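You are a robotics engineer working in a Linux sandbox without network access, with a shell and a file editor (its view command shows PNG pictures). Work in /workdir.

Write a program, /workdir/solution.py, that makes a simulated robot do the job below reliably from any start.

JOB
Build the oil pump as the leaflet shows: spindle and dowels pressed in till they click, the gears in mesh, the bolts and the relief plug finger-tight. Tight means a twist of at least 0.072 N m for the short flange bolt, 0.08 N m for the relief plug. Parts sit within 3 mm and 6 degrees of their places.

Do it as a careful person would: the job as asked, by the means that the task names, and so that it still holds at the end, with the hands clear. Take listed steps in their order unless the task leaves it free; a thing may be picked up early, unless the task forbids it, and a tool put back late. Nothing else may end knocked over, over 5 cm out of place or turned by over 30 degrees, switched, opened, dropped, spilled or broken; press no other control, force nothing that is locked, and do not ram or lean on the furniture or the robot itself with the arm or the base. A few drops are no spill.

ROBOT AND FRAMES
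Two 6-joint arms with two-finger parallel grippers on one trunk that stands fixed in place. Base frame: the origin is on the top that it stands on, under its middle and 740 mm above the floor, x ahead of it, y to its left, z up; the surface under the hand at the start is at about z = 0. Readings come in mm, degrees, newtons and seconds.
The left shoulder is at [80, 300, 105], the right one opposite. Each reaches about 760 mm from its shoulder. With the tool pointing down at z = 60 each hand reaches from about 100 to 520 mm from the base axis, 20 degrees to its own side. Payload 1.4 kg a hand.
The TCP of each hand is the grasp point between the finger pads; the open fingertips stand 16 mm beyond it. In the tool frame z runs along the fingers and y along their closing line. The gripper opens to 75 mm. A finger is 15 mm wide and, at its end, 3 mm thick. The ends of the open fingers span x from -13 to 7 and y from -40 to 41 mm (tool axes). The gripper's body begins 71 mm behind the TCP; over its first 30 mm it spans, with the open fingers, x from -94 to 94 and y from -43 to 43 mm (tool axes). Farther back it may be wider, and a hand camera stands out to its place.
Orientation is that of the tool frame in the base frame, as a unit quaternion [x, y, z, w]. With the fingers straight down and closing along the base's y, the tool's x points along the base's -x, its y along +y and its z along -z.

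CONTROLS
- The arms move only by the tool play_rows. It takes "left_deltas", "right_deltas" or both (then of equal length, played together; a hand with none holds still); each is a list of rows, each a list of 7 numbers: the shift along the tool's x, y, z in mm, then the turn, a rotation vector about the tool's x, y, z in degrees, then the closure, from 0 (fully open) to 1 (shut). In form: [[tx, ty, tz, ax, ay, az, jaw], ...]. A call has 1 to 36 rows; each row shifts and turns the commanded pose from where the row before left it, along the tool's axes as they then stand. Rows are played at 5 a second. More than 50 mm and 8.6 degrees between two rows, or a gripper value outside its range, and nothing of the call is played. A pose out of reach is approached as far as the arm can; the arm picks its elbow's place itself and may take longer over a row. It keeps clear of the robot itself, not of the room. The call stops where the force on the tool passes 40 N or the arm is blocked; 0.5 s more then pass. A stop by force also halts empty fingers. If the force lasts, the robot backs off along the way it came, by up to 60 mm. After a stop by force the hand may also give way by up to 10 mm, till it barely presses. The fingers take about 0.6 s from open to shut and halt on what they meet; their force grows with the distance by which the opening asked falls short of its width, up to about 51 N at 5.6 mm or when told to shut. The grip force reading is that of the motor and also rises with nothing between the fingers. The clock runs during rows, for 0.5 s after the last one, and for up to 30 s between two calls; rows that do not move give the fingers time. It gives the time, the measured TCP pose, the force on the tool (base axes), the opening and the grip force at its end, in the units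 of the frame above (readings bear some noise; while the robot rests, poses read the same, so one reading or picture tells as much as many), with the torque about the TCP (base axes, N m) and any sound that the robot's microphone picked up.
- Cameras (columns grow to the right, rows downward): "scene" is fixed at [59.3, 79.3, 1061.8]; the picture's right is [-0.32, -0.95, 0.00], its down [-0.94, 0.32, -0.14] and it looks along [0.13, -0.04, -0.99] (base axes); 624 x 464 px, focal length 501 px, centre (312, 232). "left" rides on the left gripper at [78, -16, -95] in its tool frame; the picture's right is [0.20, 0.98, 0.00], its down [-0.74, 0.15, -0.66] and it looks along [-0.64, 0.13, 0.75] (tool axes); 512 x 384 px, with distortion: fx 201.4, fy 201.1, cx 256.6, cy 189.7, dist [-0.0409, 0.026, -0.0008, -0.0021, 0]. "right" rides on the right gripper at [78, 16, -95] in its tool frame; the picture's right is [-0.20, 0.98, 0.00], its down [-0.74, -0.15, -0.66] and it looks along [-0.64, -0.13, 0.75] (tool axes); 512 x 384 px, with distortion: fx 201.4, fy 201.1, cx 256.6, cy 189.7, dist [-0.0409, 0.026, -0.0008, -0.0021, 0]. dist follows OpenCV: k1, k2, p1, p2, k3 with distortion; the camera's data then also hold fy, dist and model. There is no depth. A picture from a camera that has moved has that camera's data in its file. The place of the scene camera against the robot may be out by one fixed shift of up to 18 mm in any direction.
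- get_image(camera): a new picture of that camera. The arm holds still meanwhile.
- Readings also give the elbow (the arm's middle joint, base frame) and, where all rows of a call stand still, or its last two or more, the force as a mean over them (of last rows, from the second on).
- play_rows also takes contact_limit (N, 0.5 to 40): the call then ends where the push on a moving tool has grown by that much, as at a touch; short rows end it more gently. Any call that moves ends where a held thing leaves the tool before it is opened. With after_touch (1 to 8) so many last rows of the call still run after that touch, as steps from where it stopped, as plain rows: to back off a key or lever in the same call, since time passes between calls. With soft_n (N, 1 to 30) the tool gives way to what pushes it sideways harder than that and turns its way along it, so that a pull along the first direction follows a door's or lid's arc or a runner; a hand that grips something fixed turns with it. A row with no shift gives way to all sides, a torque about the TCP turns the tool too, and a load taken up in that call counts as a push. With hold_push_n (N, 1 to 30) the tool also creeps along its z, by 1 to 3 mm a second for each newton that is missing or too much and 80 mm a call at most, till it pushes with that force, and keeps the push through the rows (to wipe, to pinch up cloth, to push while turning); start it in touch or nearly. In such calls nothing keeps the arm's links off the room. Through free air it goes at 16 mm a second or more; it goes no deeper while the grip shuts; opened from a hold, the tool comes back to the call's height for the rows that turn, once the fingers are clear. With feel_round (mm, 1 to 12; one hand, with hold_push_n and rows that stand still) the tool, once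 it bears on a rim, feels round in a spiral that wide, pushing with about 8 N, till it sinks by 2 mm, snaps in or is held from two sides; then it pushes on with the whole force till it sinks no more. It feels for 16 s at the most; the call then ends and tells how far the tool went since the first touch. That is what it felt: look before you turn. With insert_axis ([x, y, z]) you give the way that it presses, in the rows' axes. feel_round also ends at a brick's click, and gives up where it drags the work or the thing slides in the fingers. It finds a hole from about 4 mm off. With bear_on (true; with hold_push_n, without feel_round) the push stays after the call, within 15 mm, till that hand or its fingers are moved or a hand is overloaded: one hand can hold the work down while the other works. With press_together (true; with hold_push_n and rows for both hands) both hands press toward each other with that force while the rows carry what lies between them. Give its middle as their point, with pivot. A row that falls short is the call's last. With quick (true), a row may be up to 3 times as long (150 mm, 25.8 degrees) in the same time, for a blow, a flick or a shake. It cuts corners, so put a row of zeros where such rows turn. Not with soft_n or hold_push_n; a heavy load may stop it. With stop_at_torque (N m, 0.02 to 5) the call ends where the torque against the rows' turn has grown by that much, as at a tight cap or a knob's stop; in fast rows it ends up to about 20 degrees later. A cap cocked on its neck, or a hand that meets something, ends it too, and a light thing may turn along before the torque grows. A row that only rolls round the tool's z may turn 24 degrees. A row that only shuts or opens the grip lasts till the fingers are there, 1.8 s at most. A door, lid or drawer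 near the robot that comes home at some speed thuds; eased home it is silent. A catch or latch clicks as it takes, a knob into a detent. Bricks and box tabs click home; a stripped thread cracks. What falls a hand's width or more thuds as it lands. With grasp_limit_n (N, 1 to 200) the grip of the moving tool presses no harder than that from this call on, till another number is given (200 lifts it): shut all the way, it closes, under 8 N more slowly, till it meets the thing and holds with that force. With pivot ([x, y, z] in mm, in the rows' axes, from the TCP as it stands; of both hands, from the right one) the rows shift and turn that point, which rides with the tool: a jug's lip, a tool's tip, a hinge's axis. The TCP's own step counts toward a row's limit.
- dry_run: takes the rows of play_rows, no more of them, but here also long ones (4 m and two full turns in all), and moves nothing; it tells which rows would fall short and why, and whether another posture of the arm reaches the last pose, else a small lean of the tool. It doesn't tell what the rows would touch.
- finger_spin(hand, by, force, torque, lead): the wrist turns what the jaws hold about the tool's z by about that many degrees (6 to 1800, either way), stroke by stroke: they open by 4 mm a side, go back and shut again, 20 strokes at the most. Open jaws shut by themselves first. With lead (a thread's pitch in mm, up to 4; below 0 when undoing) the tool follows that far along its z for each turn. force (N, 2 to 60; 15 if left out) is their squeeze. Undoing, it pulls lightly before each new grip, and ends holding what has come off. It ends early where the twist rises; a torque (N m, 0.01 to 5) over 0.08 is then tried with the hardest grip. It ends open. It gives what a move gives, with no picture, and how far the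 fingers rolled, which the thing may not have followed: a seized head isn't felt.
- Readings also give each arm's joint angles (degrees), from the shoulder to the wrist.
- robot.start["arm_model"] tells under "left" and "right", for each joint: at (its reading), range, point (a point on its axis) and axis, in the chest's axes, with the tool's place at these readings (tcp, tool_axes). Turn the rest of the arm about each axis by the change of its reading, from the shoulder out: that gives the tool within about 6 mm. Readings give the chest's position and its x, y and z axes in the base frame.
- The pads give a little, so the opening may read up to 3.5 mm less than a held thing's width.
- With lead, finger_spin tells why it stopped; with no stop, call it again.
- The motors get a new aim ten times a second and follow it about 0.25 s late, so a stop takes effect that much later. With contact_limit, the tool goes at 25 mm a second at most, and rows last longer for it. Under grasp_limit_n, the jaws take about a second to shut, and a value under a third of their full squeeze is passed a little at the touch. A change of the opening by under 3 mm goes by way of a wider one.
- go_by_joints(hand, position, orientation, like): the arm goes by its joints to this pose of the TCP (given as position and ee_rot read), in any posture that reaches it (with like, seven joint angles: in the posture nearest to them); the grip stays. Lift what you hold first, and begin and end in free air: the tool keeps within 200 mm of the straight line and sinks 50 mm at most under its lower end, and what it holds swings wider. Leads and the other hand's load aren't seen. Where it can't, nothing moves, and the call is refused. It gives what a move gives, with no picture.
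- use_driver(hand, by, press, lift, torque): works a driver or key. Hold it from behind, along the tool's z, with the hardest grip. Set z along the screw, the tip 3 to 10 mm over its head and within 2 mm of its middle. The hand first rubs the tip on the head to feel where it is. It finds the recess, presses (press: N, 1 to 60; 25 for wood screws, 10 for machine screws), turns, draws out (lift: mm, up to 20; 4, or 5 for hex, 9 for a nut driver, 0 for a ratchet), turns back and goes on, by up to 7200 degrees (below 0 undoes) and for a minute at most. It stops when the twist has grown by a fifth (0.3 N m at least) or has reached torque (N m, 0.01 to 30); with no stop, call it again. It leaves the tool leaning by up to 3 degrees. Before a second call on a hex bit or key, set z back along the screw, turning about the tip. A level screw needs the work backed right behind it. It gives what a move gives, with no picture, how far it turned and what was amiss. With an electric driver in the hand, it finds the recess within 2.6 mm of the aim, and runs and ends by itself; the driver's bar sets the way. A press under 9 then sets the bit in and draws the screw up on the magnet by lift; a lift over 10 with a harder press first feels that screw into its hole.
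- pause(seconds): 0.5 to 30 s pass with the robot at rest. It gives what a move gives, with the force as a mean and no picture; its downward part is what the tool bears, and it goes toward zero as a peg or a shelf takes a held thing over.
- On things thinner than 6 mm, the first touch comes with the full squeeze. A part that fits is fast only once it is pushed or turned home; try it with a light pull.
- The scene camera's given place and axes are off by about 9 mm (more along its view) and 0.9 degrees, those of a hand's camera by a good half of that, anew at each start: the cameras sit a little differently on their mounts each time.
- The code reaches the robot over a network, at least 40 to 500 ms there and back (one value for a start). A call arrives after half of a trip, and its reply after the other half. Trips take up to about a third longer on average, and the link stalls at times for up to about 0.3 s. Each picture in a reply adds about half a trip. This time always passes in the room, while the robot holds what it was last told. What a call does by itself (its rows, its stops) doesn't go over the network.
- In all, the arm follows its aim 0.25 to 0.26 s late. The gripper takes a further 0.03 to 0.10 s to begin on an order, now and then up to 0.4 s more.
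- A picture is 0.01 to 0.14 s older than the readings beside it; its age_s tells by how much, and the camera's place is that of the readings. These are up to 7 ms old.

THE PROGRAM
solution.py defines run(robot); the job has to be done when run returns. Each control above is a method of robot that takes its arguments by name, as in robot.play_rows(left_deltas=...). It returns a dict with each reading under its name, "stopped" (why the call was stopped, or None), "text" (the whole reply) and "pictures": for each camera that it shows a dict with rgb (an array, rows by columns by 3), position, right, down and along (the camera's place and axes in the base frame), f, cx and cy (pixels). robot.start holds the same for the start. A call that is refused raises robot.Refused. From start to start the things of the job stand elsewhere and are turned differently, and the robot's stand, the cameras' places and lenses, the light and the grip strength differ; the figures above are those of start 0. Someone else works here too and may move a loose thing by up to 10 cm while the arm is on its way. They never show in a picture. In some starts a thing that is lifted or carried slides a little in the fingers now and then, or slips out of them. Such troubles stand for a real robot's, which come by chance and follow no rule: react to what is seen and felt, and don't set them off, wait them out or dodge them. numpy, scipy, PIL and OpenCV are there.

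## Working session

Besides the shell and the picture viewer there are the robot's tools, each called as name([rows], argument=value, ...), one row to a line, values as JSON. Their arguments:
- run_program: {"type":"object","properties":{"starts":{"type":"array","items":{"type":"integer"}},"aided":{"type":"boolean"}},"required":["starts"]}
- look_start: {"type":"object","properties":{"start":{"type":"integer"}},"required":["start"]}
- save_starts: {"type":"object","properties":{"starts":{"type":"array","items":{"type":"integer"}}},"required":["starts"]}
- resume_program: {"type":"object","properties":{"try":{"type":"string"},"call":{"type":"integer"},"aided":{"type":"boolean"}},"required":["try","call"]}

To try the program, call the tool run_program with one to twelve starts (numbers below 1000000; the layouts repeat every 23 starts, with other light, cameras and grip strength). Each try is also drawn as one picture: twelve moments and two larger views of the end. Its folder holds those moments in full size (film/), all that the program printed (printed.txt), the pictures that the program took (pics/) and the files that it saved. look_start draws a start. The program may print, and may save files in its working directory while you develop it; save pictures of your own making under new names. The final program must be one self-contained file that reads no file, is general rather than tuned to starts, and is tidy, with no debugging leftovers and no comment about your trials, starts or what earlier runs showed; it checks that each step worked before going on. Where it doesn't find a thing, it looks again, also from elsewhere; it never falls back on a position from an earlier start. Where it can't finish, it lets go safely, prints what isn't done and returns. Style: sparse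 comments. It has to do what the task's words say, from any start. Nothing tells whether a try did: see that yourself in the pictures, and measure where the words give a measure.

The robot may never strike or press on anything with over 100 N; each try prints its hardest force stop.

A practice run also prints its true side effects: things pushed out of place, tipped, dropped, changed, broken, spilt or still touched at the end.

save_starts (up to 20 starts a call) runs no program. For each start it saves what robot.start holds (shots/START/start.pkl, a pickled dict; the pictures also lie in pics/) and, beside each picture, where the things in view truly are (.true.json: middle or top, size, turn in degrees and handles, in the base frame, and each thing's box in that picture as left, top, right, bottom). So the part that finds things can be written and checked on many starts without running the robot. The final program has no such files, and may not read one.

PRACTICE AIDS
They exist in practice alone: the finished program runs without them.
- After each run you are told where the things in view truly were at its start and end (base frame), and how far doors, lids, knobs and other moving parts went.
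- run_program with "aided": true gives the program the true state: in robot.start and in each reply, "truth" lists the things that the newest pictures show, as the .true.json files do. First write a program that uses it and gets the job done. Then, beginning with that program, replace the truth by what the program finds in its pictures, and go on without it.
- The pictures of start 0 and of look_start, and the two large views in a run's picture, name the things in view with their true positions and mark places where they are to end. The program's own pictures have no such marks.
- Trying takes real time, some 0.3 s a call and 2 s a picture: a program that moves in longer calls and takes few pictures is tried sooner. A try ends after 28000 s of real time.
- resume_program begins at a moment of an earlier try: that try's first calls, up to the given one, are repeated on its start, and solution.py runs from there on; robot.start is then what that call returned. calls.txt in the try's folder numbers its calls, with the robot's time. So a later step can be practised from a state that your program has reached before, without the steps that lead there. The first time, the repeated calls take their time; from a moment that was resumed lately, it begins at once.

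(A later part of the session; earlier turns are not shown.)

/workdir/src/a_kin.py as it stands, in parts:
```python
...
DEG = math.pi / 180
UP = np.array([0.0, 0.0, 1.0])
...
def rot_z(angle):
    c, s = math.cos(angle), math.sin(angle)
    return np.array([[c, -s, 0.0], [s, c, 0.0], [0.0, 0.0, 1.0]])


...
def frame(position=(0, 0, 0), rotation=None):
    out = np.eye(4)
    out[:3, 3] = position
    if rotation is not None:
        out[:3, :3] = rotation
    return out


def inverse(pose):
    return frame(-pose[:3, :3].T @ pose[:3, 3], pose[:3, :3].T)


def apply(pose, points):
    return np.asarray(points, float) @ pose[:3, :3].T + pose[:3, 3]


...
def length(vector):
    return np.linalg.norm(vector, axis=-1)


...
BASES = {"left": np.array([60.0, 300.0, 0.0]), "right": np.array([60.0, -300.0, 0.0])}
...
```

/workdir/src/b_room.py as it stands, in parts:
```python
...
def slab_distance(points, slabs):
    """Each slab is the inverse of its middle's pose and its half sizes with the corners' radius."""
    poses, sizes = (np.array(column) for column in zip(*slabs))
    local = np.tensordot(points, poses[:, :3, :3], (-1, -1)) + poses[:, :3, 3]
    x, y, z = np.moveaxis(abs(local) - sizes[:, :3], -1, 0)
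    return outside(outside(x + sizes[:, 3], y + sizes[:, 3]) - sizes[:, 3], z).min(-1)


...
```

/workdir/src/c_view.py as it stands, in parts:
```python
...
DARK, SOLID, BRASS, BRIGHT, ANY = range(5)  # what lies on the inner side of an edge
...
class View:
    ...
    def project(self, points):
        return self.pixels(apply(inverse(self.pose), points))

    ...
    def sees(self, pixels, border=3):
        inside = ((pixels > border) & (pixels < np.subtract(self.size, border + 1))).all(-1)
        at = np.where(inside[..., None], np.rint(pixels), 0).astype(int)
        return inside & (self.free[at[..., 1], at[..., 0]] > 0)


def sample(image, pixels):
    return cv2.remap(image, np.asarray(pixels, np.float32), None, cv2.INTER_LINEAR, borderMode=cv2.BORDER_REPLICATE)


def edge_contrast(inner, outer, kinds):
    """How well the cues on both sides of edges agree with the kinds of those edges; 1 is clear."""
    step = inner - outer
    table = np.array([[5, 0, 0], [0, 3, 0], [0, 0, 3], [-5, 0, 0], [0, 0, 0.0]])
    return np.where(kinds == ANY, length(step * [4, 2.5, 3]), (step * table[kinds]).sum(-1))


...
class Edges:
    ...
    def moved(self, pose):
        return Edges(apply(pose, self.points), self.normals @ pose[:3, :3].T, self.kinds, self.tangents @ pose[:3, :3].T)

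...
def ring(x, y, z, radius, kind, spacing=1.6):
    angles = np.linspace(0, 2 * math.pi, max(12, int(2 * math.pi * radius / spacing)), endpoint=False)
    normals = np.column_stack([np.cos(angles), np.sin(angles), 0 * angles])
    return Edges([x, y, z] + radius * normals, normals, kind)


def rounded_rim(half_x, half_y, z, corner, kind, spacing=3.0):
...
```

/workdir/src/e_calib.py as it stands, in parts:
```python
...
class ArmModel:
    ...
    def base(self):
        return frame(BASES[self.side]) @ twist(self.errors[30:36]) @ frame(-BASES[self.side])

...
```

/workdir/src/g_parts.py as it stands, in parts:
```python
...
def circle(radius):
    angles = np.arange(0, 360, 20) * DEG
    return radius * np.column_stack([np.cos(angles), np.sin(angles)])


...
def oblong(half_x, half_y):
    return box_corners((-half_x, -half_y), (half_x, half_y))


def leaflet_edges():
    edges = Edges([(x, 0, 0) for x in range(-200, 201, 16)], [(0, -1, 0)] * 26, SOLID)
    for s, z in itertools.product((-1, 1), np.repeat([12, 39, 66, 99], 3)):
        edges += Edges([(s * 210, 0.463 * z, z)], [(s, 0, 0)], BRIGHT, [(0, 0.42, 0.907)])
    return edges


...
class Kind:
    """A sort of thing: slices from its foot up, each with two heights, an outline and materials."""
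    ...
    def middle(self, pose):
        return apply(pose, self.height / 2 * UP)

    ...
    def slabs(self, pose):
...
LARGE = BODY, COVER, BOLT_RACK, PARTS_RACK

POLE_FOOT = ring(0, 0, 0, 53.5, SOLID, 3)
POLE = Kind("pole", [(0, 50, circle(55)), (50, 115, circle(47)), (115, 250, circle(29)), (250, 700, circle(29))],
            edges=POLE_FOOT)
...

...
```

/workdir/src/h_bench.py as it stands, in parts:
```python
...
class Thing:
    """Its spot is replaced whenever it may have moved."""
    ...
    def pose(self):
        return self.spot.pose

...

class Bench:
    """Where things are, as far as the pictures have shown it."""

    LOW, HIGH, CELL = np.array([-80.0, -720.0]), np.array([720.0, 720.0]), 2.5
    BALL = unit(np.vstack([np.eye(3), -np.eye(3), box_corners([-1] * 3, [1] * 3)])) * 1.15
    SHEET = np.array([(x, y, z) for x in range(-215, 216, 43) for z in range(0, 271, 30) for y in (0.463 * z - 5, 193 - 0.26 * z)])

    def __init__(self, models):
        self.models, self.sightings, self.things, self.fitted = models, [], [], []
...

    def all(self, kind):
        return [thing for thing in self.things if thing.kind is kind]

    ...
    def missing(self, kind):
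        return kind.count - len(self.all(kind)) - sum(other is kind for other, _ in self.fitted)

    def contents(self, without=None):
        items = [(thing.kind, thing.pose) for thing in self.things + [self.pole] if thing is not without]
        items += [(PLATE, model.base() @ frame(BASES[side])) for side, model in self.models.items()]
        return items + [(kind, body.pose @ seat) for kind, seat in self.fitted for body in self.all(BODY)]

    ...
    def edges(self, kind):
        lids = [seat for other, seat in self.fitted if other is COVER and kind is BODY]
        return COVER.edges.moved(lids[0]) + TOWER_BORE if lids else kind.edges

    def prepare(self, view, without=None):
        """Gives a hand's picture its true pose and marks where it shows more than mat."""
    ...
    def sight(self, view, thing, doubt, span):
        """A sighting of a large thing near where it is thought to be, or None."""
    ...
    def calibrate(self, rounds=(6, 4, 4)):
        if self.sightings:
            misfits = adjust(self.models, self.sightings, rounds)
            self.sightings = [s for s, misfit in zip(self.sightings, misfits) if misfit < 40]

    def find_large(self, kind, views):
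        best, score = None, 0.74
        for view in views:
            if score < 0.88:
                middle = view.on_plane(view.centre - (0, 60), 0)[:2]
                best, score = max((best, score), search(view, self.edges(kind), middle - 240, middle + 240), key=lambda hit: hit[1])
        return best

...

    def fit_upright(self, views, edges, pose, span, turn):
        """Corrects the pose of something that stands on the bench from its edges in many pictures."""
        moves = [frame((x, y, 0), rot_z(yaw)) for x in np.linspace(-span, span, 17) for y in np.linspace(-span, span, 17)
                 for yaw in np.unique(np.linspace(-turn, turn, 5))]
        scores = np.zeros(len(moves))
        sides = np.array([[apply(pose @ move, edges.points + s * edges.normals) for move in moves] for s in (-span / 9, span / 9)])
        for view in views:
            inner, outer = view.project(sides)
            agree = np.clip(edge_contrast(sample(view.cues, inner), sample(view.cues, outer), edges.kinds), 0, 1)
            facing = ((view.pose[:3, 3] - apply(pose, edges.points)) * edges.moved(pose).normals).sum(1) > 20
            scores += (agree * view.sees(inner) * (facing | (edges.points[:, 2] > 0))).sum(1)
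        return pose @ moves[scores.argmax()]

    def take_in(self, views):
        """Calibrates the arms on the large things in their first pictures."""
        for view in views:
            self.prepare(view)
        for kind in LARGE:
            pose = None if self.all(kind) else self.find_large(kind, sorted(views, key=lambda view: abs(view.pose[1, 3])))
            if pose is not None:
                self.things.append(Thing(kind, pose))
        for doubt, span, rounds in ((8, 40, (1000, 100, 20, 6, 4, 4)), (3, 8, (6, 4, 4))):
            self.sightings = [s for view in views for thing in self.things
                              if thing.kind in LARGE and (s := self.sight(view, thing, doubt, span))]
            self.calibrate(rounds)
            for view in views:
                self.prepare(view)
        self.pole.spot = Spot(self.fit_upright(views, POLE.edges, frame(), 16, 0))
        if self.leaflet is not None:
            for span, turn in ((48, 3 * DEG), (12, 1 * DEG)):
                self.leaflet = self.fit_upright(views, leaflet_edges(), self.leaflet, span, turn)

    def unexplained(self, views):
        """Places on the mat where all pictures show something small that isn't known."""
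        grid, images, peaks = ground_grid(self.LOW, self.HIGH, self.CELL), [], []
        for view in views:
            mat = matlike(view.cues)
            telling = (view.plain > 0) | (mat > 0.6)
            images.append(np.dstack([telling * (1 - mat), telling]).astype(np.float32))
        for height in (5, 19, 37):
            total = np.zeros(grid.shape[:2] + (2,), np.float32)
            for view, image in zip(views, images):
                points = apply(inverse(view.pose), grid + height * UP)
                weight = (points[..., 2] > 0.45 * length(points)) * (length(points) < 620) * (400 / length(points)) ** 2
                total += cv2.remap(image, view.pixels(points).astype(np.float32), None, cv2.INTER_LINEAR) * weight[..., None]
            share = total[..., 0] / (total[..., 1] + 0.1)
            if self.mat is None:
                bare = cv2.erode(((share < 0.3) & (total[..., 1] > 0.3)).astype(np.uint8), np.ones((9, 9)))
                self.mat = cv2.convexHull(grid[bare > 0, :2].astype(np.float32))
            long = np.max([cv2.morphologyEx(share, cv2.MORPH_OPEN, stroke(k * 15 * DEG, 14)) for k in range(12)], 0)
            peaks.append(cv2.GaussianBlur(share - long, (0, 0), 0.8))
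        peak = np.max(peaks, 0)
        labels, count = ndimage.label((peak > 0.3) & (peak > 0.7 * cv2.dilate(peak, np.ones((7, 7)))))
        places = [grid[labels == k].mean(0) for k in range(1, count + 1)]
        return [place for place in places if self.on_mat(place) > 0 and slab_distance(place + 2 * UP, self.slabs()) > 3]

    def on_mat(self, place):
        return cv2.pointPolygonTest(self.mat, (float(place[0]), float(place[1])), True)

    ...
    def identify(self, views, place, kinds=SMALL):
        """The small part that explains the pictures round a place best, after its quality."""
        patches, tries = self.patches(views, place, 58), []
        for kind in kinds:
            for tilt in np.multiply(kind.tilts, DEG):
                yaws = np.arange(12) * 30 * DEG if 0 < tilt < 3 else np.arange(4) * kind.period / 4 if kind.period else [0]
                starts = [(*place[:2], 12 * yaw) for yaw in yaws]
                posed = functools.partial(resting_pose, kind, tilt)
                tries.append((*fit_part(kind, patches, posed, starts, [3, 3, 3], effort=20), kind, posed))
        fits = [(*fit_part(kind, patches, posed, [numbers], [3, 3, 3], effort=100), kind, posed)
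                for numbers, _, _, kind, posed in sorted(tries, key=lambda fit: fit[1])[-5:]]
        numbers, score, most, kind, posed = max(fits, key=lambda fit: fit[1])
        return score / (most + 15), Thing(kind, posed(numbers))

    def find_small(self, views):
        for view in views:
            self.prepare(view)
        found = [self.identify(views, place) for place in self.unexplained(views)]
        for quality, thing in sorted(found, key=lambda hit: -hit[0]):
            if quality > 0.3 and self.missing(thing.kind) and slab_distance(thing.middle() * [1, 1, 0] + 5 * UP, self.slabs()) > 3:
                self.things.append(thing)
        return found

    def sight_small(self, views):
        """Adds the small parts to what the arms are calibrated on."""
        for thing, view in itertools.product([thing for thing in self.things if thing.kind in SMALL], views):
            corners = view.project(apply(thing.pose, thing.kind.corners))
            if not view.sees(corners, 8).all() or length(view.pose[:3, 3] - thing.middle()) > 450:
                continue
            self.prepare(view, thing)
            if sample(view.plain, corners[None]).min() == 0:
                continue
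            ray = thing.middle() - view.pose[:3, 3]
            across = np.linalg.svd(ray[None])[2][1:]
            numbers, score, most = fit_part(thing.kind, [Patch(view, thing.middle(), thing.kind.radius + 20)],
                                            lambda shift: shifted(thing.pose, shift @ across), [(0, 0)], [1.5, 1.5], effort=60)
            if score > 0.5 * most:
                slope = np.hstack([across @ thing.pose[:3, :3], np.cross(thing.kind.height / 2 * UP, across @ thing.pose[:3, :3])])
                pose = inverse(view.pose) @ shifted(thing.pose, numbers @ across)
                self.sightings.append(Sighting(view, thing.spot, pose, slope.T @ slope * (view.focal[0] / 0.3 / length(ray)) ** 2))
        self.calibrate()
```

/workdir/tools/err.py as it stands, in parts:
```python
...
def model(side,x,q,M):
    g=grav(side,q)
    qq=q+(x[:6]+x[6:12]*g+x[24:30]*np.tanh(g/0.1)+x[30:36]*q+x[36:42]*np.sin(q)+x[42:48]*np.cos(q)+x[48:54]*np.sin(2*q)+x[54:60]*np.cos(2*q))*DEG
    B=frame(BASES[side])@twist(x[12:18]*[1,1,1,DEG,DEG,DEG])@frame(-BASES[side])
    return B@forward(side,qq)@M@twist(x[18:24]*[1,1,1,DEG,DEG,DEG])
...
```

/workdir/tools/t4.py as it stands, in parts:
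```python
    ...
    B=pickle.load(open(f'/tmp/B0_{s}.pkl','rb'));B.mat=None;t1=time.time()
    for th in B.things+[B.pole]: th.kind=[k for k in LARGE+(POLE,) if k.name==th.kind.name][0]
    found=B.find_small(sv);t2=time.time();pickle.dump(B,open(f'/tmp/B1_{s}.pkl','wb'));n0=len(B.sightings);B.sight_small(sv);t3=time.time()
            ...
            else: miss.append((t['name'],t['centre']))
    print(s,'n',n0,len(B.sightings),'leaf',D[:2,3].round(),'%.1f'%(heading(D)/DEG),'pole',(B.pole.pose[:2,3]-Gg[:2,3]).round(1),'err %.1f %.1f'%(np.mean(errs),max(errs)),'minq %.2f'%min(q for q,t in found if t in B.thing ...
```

View /workdir/v/a.png

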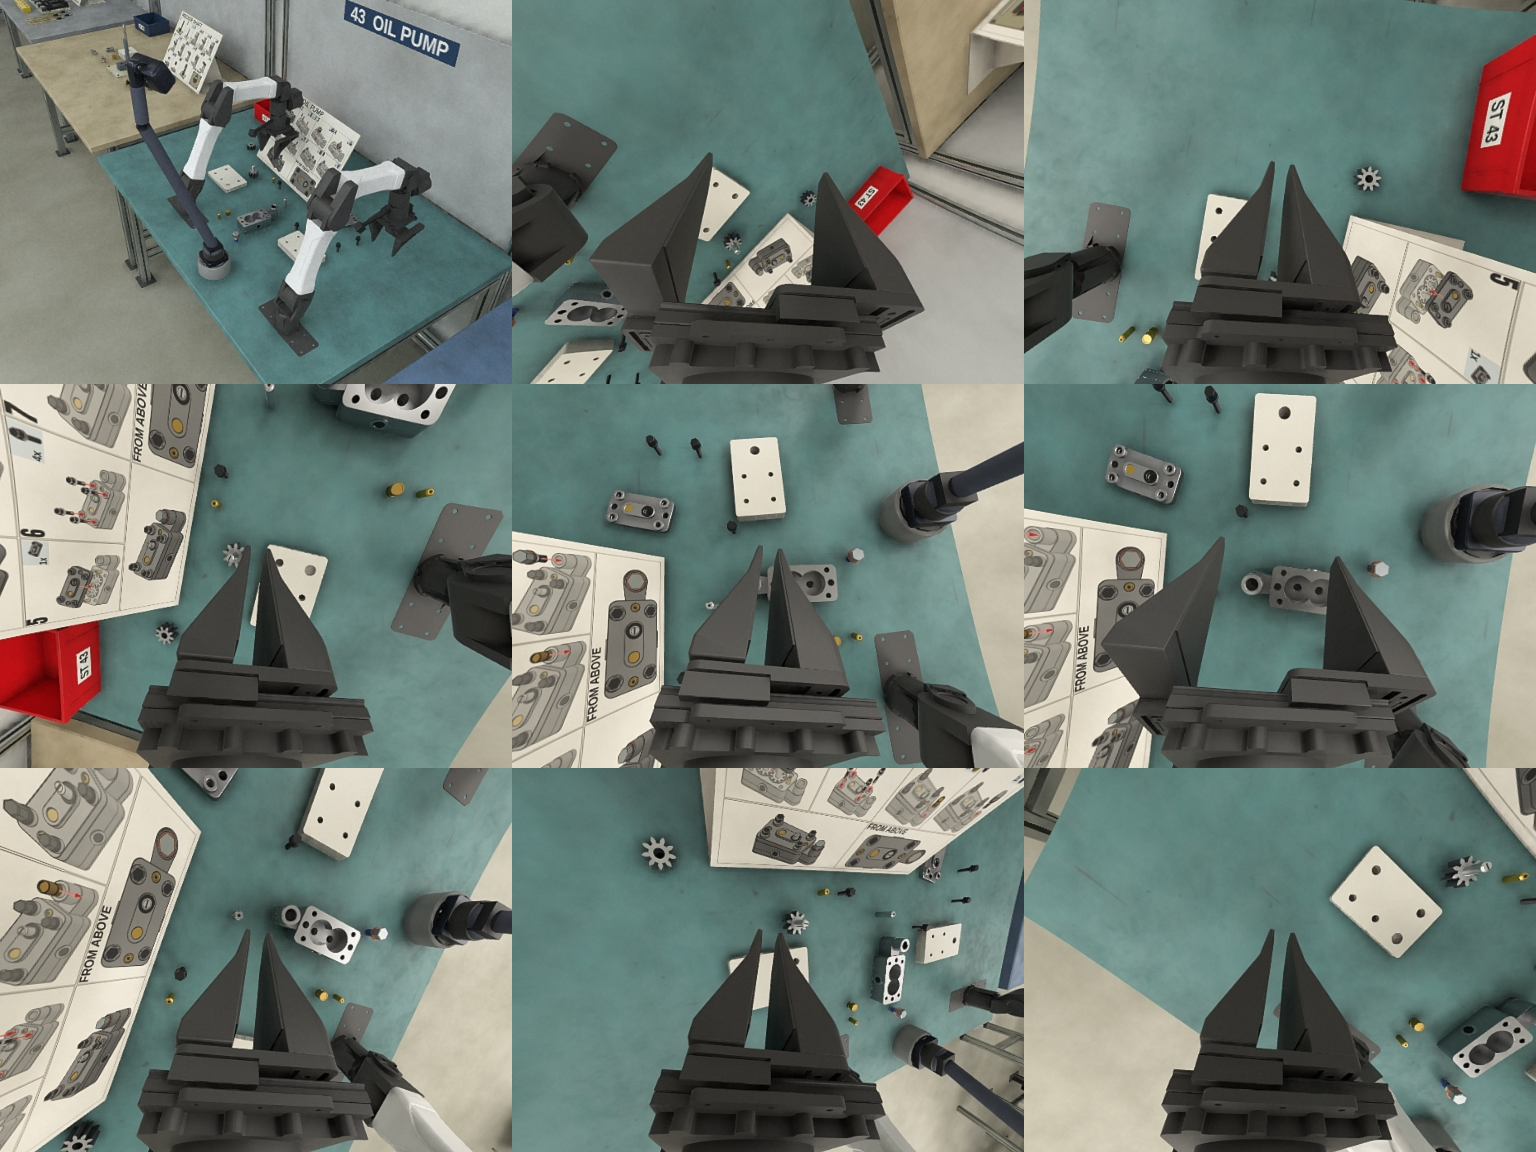

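```bash
cd /workdir && python - <<'E'
p='src/h_bench.py';s=open(p).read()
a=s.index('    def fit_upright(');b=s.index('    def unexplained(')
s=s[:a]+'''    def take_in(self, views):
        """Finds the large things in the first pictures and calibrates the arms on them."""
        for doubt, span, rounds in ((8, 40, (1000, 100, 20, 6, 4, 4)), (5, 20, (20, 6, 4, 4)), (3, 8, (6, 4, 4))):
            for view in views:
                self.prepare(view)
            for kind in LARGE:
                if self.missing(kind) and (pose := self.find_large(kind, views)) is not None:
                    self.things.append(Thing(kind, pose))
            large = [thing for thing in self.things if thing.kind in LARGE]
            for thing in large if self.sightings else ():
                thing.spot.pose = best_match(views, thing.kind.edges, [thing.pose, thing.pose @ HALF_TURN], 1.8)
            self.sightings = [s for view in views for thing in large if (s := self.sight(view, thing, doubt, span))]
            self.calibrate(rounds)
            self.things = [thing for thing in self.things if any(s.spot is thing.spot for s in self.sightings)]
        for fixture in self.fixtures:
            fixture.spot.pose = fit_upright(views, fixture.kind.edges, fixture.pose, 20, 0)
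        if self.leaflet is not None:
            for span, turn in ((96, 4 * DEG), (32, 2 * DEG), (12, 1 * DEG)):
                self.leaflet = fit_upright(views, leaflet_edges(), self.leaflet, span, turn)

'''+s[b:]
s=s.replace('''class Bench:''','''def best_match(views, edges, poses, gap):
    """The pose at which edges agree best with many pictures, comparing so far to each side of them."""
    scores, usual = np.zeros(len(poses)), edges.moved(poses[len(poses) // 2])
    sides = np.array([[apply(pose, edges.points + s * edges.normals) for pose in poses] for s in (-gap, gap)])
    for view in views:
        inner, outer = view.project(sides)
        agree = np.clip(edge_contrast(sample(view.cues, inner), sample(view.cues, outer), edges.kinds), 0, 1)
        facing = ((view.pose[:3, 3] - usual.points) * usual.normals).sum(1) > 20
        scores += ((agree - 0.2) * view.sees(inner) * (facing | (edges.points[:, 2] > 0))).sum(1)
    return poses[scores.argmax()]


def fit_upright(views, edges, pose, span, turn):
    shifts, turns = np.linspace(-span, span, 17), np.unique(np.linspace(-turn, turn, 5))
    return best_match(views, edges, [pose @ frame((x, y, 0), rot_z(yaw)) for x in shifts for y in shifts for yaw in turns], span / 9)


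class Bench:''')
s=s.replace('''        self.pole, self.leaflet, self.walls, self.mat = Thing(POLE, frame()), None, [], None''','''        self.fixtures = [Thing(POLE, frame())] + [Thing(PLATE, frame(base)) for base in BASES.values()]
        self.leaflet, self.walls, self.mat = None, [], None''')
s=s.replace('''self.things + [self.pole] if thing is not without]
        items += [(PLATE, model.base() @ frame(BASES[side])) for side, model in self.models.items()]
''','''self.things + self.fixtures if thing is not without]
''')
s=s.replace('''        for view in views:
            if score < 0.88:''','''        for view in sorted(views, key=lambda view: abs(view.pose[1, 3])):
            if score < 0.88:''')
s=s.replace("np.array([-80.0, -720.0])","np.array([-60.0, -720.0])")
s=s.replace("return [place for place in places if self.on_mat(place) > 0 and","return [place for place in places if place[0] > -15 and self.on_mat(place) > 0 and")
s=s.replace('''        return score / (most + 15), Thing(kind, posed(numbers))''','''        return score / (most + 15) * (length(numbers[:2] - place[:2]) < 22), Thing(kind, posed(numbers))''')
a=s.index('    def find_small(');b=s.index('    def sight_small(')
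s=s[:a]+'''    def find_small(self, views):
        for view in views:
            self.prepare(view)
        found = []
        for place in self.unexplained(views):
            if all(quality < 0.3 or length((thing.middle() - place)[:2]) > 12 for quality, thing in found):
                found.append(self.identify(views, place))
        for quality, thing in sorted(found, key=lambda hit: -hit[0]):
            if quality > 0.3 and self.missing(thing.kind) and slab_distance(thing.middle() * [1, 1, 0] + 2 * UP, self.slabs()) > 3:
                self.things.append(thing)
        return found

'''+s[b:]
s=s.replace('''        places = [grid[labels == k].mean(0) for k in range(1, count + 1)]''','''        places = [grid[labels == k].mean(0) for k in 1 + np.argsort(ndimage.minimum(-peak, labels, range(1, count + 1)))]''')
open(p,'w').write(s)
p='src/g_parts.py';s=open(p).read()
s=s.replace('''PLATE = Kind("base plate", [(0, 3, oblong(48, 108))])''','''PLATE = Kind("base plate", [(0, 3, oblong(38, 102))], edges=rounded_rim(36, 100, 2, 6, SOLID))''')
s=s.replace('''POLE_FOOT = ring(0, 0, 0, 53.5, SOLID, 3)
''','').replace("edges=POLE_FOOT","edges=ring(0, 0, 0, 50, SOLID, 3)").replace("(0, 50, circle(55))","(0, 50, circle(52))")
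open(p,'w').write(s)
p='src/a_kin.py';s=open(p).read()
s=s.replace('''SIDES =''','''HALF_TURN = np.diag([-1.0, -1.0, 1.0, 1.0])
SIDES =''',1)
open(p,'w').write(s)
p='tools/t4.py';s=open(p).read()
s=s.replace("B.things+[B.pole]: th.kind=[k for k in LARGE+(POLE,)","B.things+B.fixtures: th.kind=[k for k in LARGE+(POLE,PLATE)").replace("'pole',(B.pole.pose[:2,3]-Gg[:2,3]).round(1)","'fix',np.ravel([(inverse(Gg)@f.pose)[:2,3] for f in B.fixtures]).round().astype(int)").replace("if t not in B.things and q>.2]","if q>.2 and min(length(t.middle()-apply(Gg,u['centre'])) for u in truth)>8]")
open(p,'w').write(s)
E
rm /tmp/B?_*.pkl; tools/par t4.py "range(23,46)" | cut -c1-330
```

```text
Still running in the background as job /tmp/bash_jobs.1000/49b585d783a6 (pid 4708).
```

```bash
cd /workdir && ls exp; cat exp/e13.py; echo -----; cat exp/e12.py; echo ----; cat exp/e11.py; cat /tmp/bash_jobs.1000/dc7f9e014b91/stdout | head -20 | cut -c1-250; grep -h "##" runs/*/out.txt | sed -e 's/[0-9.-]\+/N/g' | cut -c1-260 | sort | uniq -c | sort -rn | head -30
```

```text
e1.py
e10.py
e11.py
e12.py
e13.py
e2.py
e3.py
e4.py
e5.py
e6.py
e7.py
e8.py
e9.py
lib0.py
lib1.py
lib2.py
lib3.py
def main(R):
    R.survey();R.pic('left','park');r=R.robot.get_image(camera='scene');d=dict(R.last);d.update(r);d.update(tag='scene',side='scene');LOG.append(d)
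    rng=np.random.default_rng(int(R.robot.start['pictures']['scene']['rgb'].sum()))
    things=[t for t in R.truth if t['name'] not in('leaflet','red bench bin')]
    for side,a in R.arms.items():
        todo=[t for t in things if 'holder' not in t['name'] and ((t['centre'][1]>0)==(side=='left') or 'body' in t['name'])]
        todo.sort(key=lambda t:-abs(radial(side,t['centre'])+(2 if side=='left' else -2)));nb=0
        for t in todo:
            nb+='bolt' in t['name']
            if 'bolt' in t['name'] and nb>2: continue
            p=(R.gauge()@tpose(t))[:3,3];top=t['foot_top_z'][1];rm=R.room(side,62);a.jaw=0.4 if t['size'][0]<30 else 0.1;ok=None
            for lean in (0,8,16,-15,-30):
                for dy in rng.permutation(np.arange(-110,111,10)):
                    T=hand_down(p+[0,0,88],radial(side,p)+dy*DEG,lean*DEG);q=a.model.joints_for(T)
                    if joint_margin(q)>2*DEG and rm.clearance(q)>3 and R.room(side,0).clearance(q)>14: ok=T;break
                if ok is not None: break
            if ok is None or not R.go(side,q): print('skip',t['name'],t['centre']);continue
            R.sight(R.pic(side,t['name']),(3,1*DEG),8)
            low=at(T,top+12);rm=R.room(side,0);rm.boxes=[(R.gauge()@frame([*u['centre'][:2],0],rot_z(u['yaw']*DEG)),-np.array(u['size'])*[.5,.5,0],np.array(u['size'])*[.5,.5,1]) for u in things if u is not t]
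            q=a.model.joints_for(low)
            if t['name'] not in BIG and joint_margin(q)>2*DEG and rm.clearance(q)>9 and lean>=0:
                line(a,low,14,2);R.pic(side,t['name']+' near');line(a,T,30)
        R.go(side,SURVEY[-1]*MIRROR[side])
-----
def main(R):
    R.load('/workdir/runs/017_start0/state_p.pkl')
    BIG['oil pump body']=(cover_edges().moved(frame([0,0,34.3]))+ring(78,0,49.5,8.5,DARK),-19.5)
    a=R.arms['left'];N='relief plug';pick(R,'left',N,0,29,45,hexyaw(R,'left',N,0)-60*DEG,lift=85)
    H,T=over(R,'left',(78,0),98,high=112);seek(a,T,95,H)
    for z in (86,80,74,68): line(a,at(T,z),2,1);st(a,H)
    tr(R,R.pic('left','in'),N,'relief plunger')
    for F in(4,7,10,4): press(a,T,F,H)
    tr(R,R.pic('left','in'),N,'relief plunger');R.save('p2')
    if a.width()<10: return
    p=H[:3,3];y=heading(a.pose())+math.pi;z=a.pose()[2,3];jo=1-36/75;jc=1-16/75;lo,hi=y-90*DEG,y+90*DEG
    script(a,arc(a,p,y,lo,z-5,z-5,15,1),quick=True);st(a,H)
    for k in range(14):
        script(a,[(aim(a,hand_down([*p[:2],z],lo)),a.jaw),(None,jo)]+arc(a,p,lo,hi,z,z,22.5,jo),quick=True);st(a,H,'back')
        r=script(a,[(None,jc)]+arc(a,p,hi,lo,z-2,z-2.7,22.5,jc),quick=True,stop_at_torque=0.12);z-=0.75;st(a,H,'turn')
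        if k%3==0 or r['stopped']: tr(R,R.pic('left','spun'),N,'oil pump body')
        if r['stopped'] or abs(wrap(heading(a.pose())+math.pi-lo))>0.1: break
    a.command=a.read_pose();a.set_jaw(36);y=heading(a.pose())+math.pi;z=a.pose()[2,3];settle(a,hand_down([*p[:2],z],y));a.set_jaw(0)
    for i in range(5):
        script(a,arc(a,p,y-i*1.5*DEG,y-(i+1)*1.5*DEG,z,z,1,1)+[(None,1)]*2);print('   ',i,a.reading('wrist_torque')[2],a.width(),(a.joints()-solve_joints('left',a.command))[5]/DEG)
        if i%3==1: tr(R,R.pic('left','spun'),N,'oil pump body')
    leave(R,a,aimed(a),36,N)
----
def main(R):
    R.load('/workdir/runs/016_start0/state_b3.pkl');a=R.arms['right'];N='short flange bolt'
    R.sightings.pop();R.adjust((100,6,4,4));st(a,frame());R.spots['oil pump body']=R.sightings[-1].spot
    BIG['oil pump body']=(cover_edges().moved(frame([0,0,34.3]))+ring(78,0,49.5,8.5,DARK),-19.5)
    p=a.pose()[:3,3].copy();lo=heading(a.pose())+math.pi;hi=lo+math.pi;z=70;jo=1-28/75;jc=1-10/75
    script(a,[(None,jo),(None,jo)]+arc(a,p,lo,hi,z,z,22.5,jo),quick=True)
    H,T=over(R,'right',(-39,-20),70,hi,high=0);p=H[:3,3]
    script(a,[(None,jc)]+arc(a,p,hi,lo,z-1,z-1,22.5,jc),quick=True,grasp_limit_n=200,stop_at_torque=0.12);st(a,H,'turn')
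    script(a,[(None,jo)]+arc(a,p,lo,hi,z,z,22.5,jo),quick=True);st(a,H,'back')
    script(a,[(None,jc)]+arc(a,p,hi,lo,z-1,z-1,6,jc),stop_at_torque=0.12);st(a,H,'turn');tr(R,R.pic('right','spun'),N,'oil pump body')
    a.command=a.read_pose();a.set_jaw(28);y=heading(a.pose())+math.pi;settle(a,hand_down([*p[:2],69.5],y));a.set_jaw(0)
    for i in range(8):
        script(a,arc(a,p,y-i*1.5*DEG,y-(i+1)*1.5*DEG,68,68,1,1)+[(None,1)]*2);print('   ',i,a.reading('wrist_torque')[2],a.width(),(a.joints()-solve_joints('right',a.command))[5]/DEG,[k for k in R.last if 'mean' in k])
        if i%3==1: tr(R,R.pic('right','spun'),N,'oil pump body')
    a.set_jaw(28);line(a,at(aimed(a),100));R.go('right',np.array([-60,-10,95,80,0,0])*DEG);R.save('t')
    a=R.arms['left'];N='relief plunger';pick(R,'left',N,0,11,40)
    H,T=over(R,'left',(78,0),80,high=100);seek(a,T,77,H)
    for z in (71,67,63): line(a,at(T,z),2,1);st(a,H)
    tr(R,R.pic('left','in'),N);press(a,T,0,H);leave(R,a,T,30,N);R.go('left',np.array([60,-10,95,80,0,0])*DEG);R.save('p')
    a=R.arms['left'];N='relief plug';pick(R,'left',N,0,29,45,hexyaw(R,'left',N,0)+60*DEG,lift=100)
    H,T=over(R,'left',(78,0),98,high=112);seek(a,T,95,H)
    for z in (86,80,74,68): line(a,at(T,z),2,1);st(a,H)
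    tr(R,R.pic('left','in'),N,'relief plunger')
    for F in(4,7,10,4): press(a,T,F,H)
    tr(R,R.pic('left','in'),N,'relief plunger');R.save('p2')
    p=H[:3,3];y=heading(a.pose())+math.pi;z=a.pose()[2,3];jo=1-36/75;jc=1-16/75;lo,hi=y-90*DEG,y+90*DEG
    script(a,arc(a,p,y,lo,z-5,z-5,15,1),quick=True);st(a,H)
    for k in range(14):
        script(a,[(aim(a,hand_down([*p[:2],z],lo)),a.jaw),(None,jo)]+arc(a,p,lo,hi,z,z,22.5,jo),quick=True);st(a,H,'back')
        r=script(a,[(None,jc)]+arc(a,p,hi,lo,z-2,z-2.7,22.5,jc),quick=True,stop_at_torque=0.12);z-=0.75;st(a,H,'turn')
        if k%3==0 or r['stopped']: tr(R,R.pic('left','spun'),N,'oil pump body')
        if r['stopped'] or abs(wrap(heading(a.pose())+math.pi-lo))>0.1: break
      3 heard: snap
23 n 21 37 leaf [-0.  3.] 0.0 pole [-4.8 -0.9] err 1.0 1.5 minq 0.43 rej 39 [(0.82, 'drive gear', array([-84., 137.])), (0.58, 'idler gear', array([  29., -642.])), (0.51, 'drive gear', array([  43., -649.])), (0.79, 'drive gear', array([117., 112.])
25 n 19 28 leaf [-1.  0.] -0.3 pole [-5.3  1.2] err 1.4 1.9 minq 0.40 rej 138 [(0.54, 'relief plug', array([-100.,  430.])), (0.65, 'relief plug', array([   8., -617.])), (0.78, 'drive gear', array([ -18., -541.])), (0.6, 'relief plug', array([  12.,
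27 n 18 40 leaf [-1.  0.] -0.2 pole [-5.5 -0.6] err 0.8 1.3 minq 0.39 rej 12 []  [] [(array([1.  , 0.09]), 755)] t 12 38 1
29 n 20 54 leaf [0. 1.] -0.2 pole [-5.6  0.8] err 0.7 1.2 minq 0.35 rej 14 [(0.74, 'drive gear', array([ -81., -454.])), (0.62, 'bolt', array([ 0., 20.])), (0.29, 'bolt', array([ 155., -128.])), (0.69, 'drive gear', array([283., 305.])), (0.33, 'bolt
31 n 18 38 leaf [-2. -1.] -0.5 pole [-5.3  0.1] err 0.8 1.1 minq 0.45 rej 18 [(0.42, 'bolt', array([ 99., 293.])), (0.66, 'drive gear', array([346., 251.])), (0.3, 'spindle', array([ 96., 352.])), (0.92, 'spindle', array([-147., -180.])), (0.92, 'spi
33 n 17 34 leaf [-1.  1.] 0.1 pole [-6.1 -0.2] err 1.3 2.1 minq 0.47 rej 42 [(0.89, 'drive gear', array([-106.,  263.])), (0.81, 'drive gear', array([-94., 699.])), (0.78, 'idler gear', array([120., 158.])), (0.54, 'bolt', array([ 102., -287.])), (0.
35 n 23 54 leaf [-1.  1.] -0.6 pole [-3.3  0.1] err 0.7 1.1 minq 0.37 rej 19 [(0.89, 'drive gear', array([-94., 369.])), (0.48, 'spindle', array([  20., -350.])), (0.55, 'spindle', array([  24., -228.])), (0.56, 'spindle', array([ 22., 239.])), (0.4,
Traceback (most recent call last):
  File "/workdir/tools/t4.py", line 10, in <module>
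    found=B.find_small(sv);t2=time.time();pickle.dump(B,open(f'/tmp/B1_{s}.pkl','wb'));n0=len(B.sightings);B.sight_small(sv);t3=time.time()
  File "<string>", line 1155, in find_small
  File "<string>", line 1142, in identify
  File "<string>", line 925, in fit_part
  File "<string>", line 923, in cost
TypeError: 'int' object is not subscriptable
24 n 22 47 leaf [-1.  2.] 0.1 pole [-5.3  1. ] err 0.9 1.2 minq 0.39 rej 22 [(0.59, 'spindle', array([  30., -359.])), (0.75, 'spindle', array([  33., -226.])), (0.63, 'relief plug', array([ 221., -215.])), (0.68, 'drive gear', array([ 312., -114.]))
26 n 15 31 leaf [1. 1.] -1.1 pole [-6.  -0.5] err 0.5 1.2 minq 0.37 rej 48 [(0.6, 'relief plug', array([101.,  48.])), (0.7, 'drive gear', array([164., 246.])), (0.55, 'spindle', array([276., 358.])), (0.69, 'idler gear', array([313., 613.])), (0.52,
28 n 21 43 leaf [-0. -0.] -0.5 pole [-5.  -1.6] err 0.6 0.9 minq 0.44 rej 35 [(0.25, 'bolt', array([-97.,  46.])), (0.88, 'drive gear', array([-73., 176.])), (0.77, 'drive gear', array([ -61., -446.])), (0.89, 'drive gear', array([   7., -683.])), (0
30 n 19 52 leaf [0. 1.] 0.5 pole [-4.3 -0.7] err 0.8 1.3 minq 0.51 rej 15 [(0.64, 'drive gear', array([211., -34.])), (0.65, 'drive gear', array([ 152., -735.])), (0.71, 'drive gear', array([-113.,  339.])), (0.77, 'drive gear', array([-83., 135.]))]
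     23    ## N play_rows N None ['stops so far: N, the hardest at N N']
      9    ## N play_rows N None ["right joints allow a turn about the tool's z of: [N, N]"]
      9    ## N play_rows N None ["left joints allow a turn about the tool's z of: [N, N]"]
      5    ## N play_rows N None ['left hand out of reach, approached as far as the arm can: row N (row N: joint N at its end (N is at the shoulder); short by N mm and N degrees)']
      5    ## N finger_spin N None ['fingers rolled: N', 'strokes: N']
      3    ## N play_rows N None ['heard: snap']
      2    ## N play_rows N stopped in row N (left hand): the torque grew by the amount asked; the commanded pose is now the measured one ['stopped in row N (left hand): the torque grew by the amount asked; the commanded pose is now the measured one']
      2    ## N play_rows N None ["left hand out of reach, approached as far as the arm can: row N (row N: the arm would meet the robot's body; short by N mm and N degrees)"]
      1    ## N play_rows N stopped in row N (right hand): the torque grew by the amount asked; the commanded pose is now the measured one ['stopped in row N (right hand): the torque grew by the amount asked; the commanded pose is now the measured one']
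      1    ## N play_rows N stopped in row N (right hand): the held thing left the tool; the commanded pose is now the measured one ['stopped in row N (right hand): the held thing left the tool; the commanded pose is now the measured one']
      1    ## N play_rows N stopped in row N (right hand): the arm was blocked (forearm on something outside); the commanded pose is now the measured one ['the right forearm leant on something, up to N N', 'stops so far: N', 'stopped in row N (right hand): the arm was
      1    ## N play_rows N stopped in row N (left hand): the force on the tool passed its limit at N N (the readings are from after the stop); the commanded pose is now the measured one ['stops so far: N, the hardest at N N', 'stopped in row N (left hand): the force 
      1    ## N play_rows N None ['the left tool went since the first touch: [N, N, N]']
      1    ## N play_rows N None ['stops so far: N']
```

```bash
cat /tmp/o0 /tmp/o1 | cut -c1-300
```

```text
23 n 21 57 leaf [0. 2.] -0.0 fix [  -2    0   61  300   61 -300] err 1.0 1.7 minq 0.43 rej 9 []  [] t 17 35 1
25 n 19 49 leaf [-0.  1.] -0.3 fix [  -2    1   62  298   61 -299] err 0.8 1.4 minq 0.40 rej 12 []  [] t 15 34 1
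27 n 18 40 leaf [-1. -1.] -0.2 fix [   0    0   61  300   62 -300] err 0.8 1.3 minq 0.39 rej 15 []  [] t 16 45 2
29 n 20 53 leaf [-1.  1.] -0.1 fix [  -1    1   60  301   61 -301] err 0.7 1.2 minq 0.36 rej 6 [(0.29, 'bolt', [156.0, -127.0]), (0.2, 'spindle', [11.0, 292.0])]  [] t 13 31 1
31 n 18 46 leaf [-1. -0.] -0.6 fix [  -1    0   59  300   59 -300] err 0.8 1.2 minq 0.45 rej 8 []  [] t 13 32 1
33 n 17 44 leaf [-1.  1.] 0.1 fix [  -1    0   61  300   59 -300] err 0.7 1.8 minq 0.32 rej 3 []  [] t 17 27 1
35 n 23 55 leaf [-0.  1.] -0.1 fix [  -2    0   61  300   60 -300] err 0.8 1.5 minq 0.37 rej 14 []  [] t 16 42 2
37 n 21 51 leaf [1. 0.] 0.7 fix [  -2    1   59  301   62 -299] err 0.7 1.3 minq 0.43 rej 8 [(0.23, 'bolt', [295.0, 112.0])]  [] t 40 25 1
39 n 20 50 leaf [-0.  0.] 0.0 fix [  -2    0   60  300   60 -300] err 0.9 1.4 minq 0.44 rej 13 []  [] t 13 24 1
41 n 20 43 leaf [-2.  0.] -0.1 fix [  -2   -1   59  299   60 -301] err 0.7 1.0 minq 0.42 rej 7 [(0.23, 'bolt', [181.0, 32.0])]  [] t 9 20 1
43 n 17 52 leaf [-2.  1.] -0.4 fix [   0    0   60  300   62 -300] err 1.0 2.2 minq 0.37 rej 8 [(0.23, 'bolt', [418.0, -105.0])]  [] t 15 25 1
45 n 17 60 leaf [-1.  0.] 0.3 fix [  -2    1   61  301   59 -301] err 0.9 1.4 minq 0.51 rej 8 [(0.22, 'bolt', [229.0, -245.0])]  [] t 14 23 1
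24 n 22 56 leaf [-1.  2.] 0.1 fix [  -1   -1   59  301   59 -302] err 0.9 1.6 minq 0.38 rej 5 []  [] t 32 28 2
26 n 15 41 leaf [ 0. -0.] 0.4 fix [  -1   -1   60  299   61 -301] err 0.8 1.3 minq 0.36 rej 11 []  [] t 19 33 1
28 n 21 48 leaf [ 1. -0.] -0.5 fix [  -1    0   61  300   61 -300] err 0.8 1.9 minq 0.44 rej 12 []  [] t 16 41 1
30 n 19 58 leaf [0. 1.] 0.5 fix [  -1   -1   59  299   61 -301] err 0.8 1.3 minq 0.51 rej 8 []  [] t 16 31 2
32 n 21 53 leaf [-1.  1.] 0.3 fix [  -1   -1   60  299   60 -301] err 1.1 1.8 minq 0.41 rej 10 [] MISS [('idler spindle', [123.0, 375.0, 20.0])] t 16 36 1
34 n 18 58 leaf [-0. -0.] -0.1 fix [  -3   -1   60  300   60 -300] err 0.6 1.1 minq 0.45 rej 5 []  [] t 24 29 2
36 n 21 54 leaf [-0.  2.] 0.1 fix [  -2    1   60  301   61 -299] err 0.8 1.2 minq 0.48 rej 11 []  [] t 22 39 1
38 n 21 47 leaf [1. 1.] 0.7 fix [  -2    0   60  300   59 -300] err 0.9 1.7 minq 0.40 rej 7 []  [] t 9 25 1
40 n 20 53 leaf [1. 1.] 0.3 fix [  -2    1   62  301   59 -299] err 0.8 1.4 minq 0.46 rej 9 []  [] t 14 22 1
42 n 17 53 leaf [1. 1.] 0.8 fix [  -3    1   61  301   61 -301] err 0.8 1.5 minq 0.42 rej 16 [(0.27, 'bolt', [171.0, -105.0])]  [] t 13 29 1
44 n 15 48 leaf [0. 1.] 0.1 fix [  -3    0   62  299   60 -301] err 0.8 1.8 minq 0.36 rej 6 []  [] t 13 20 1
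```

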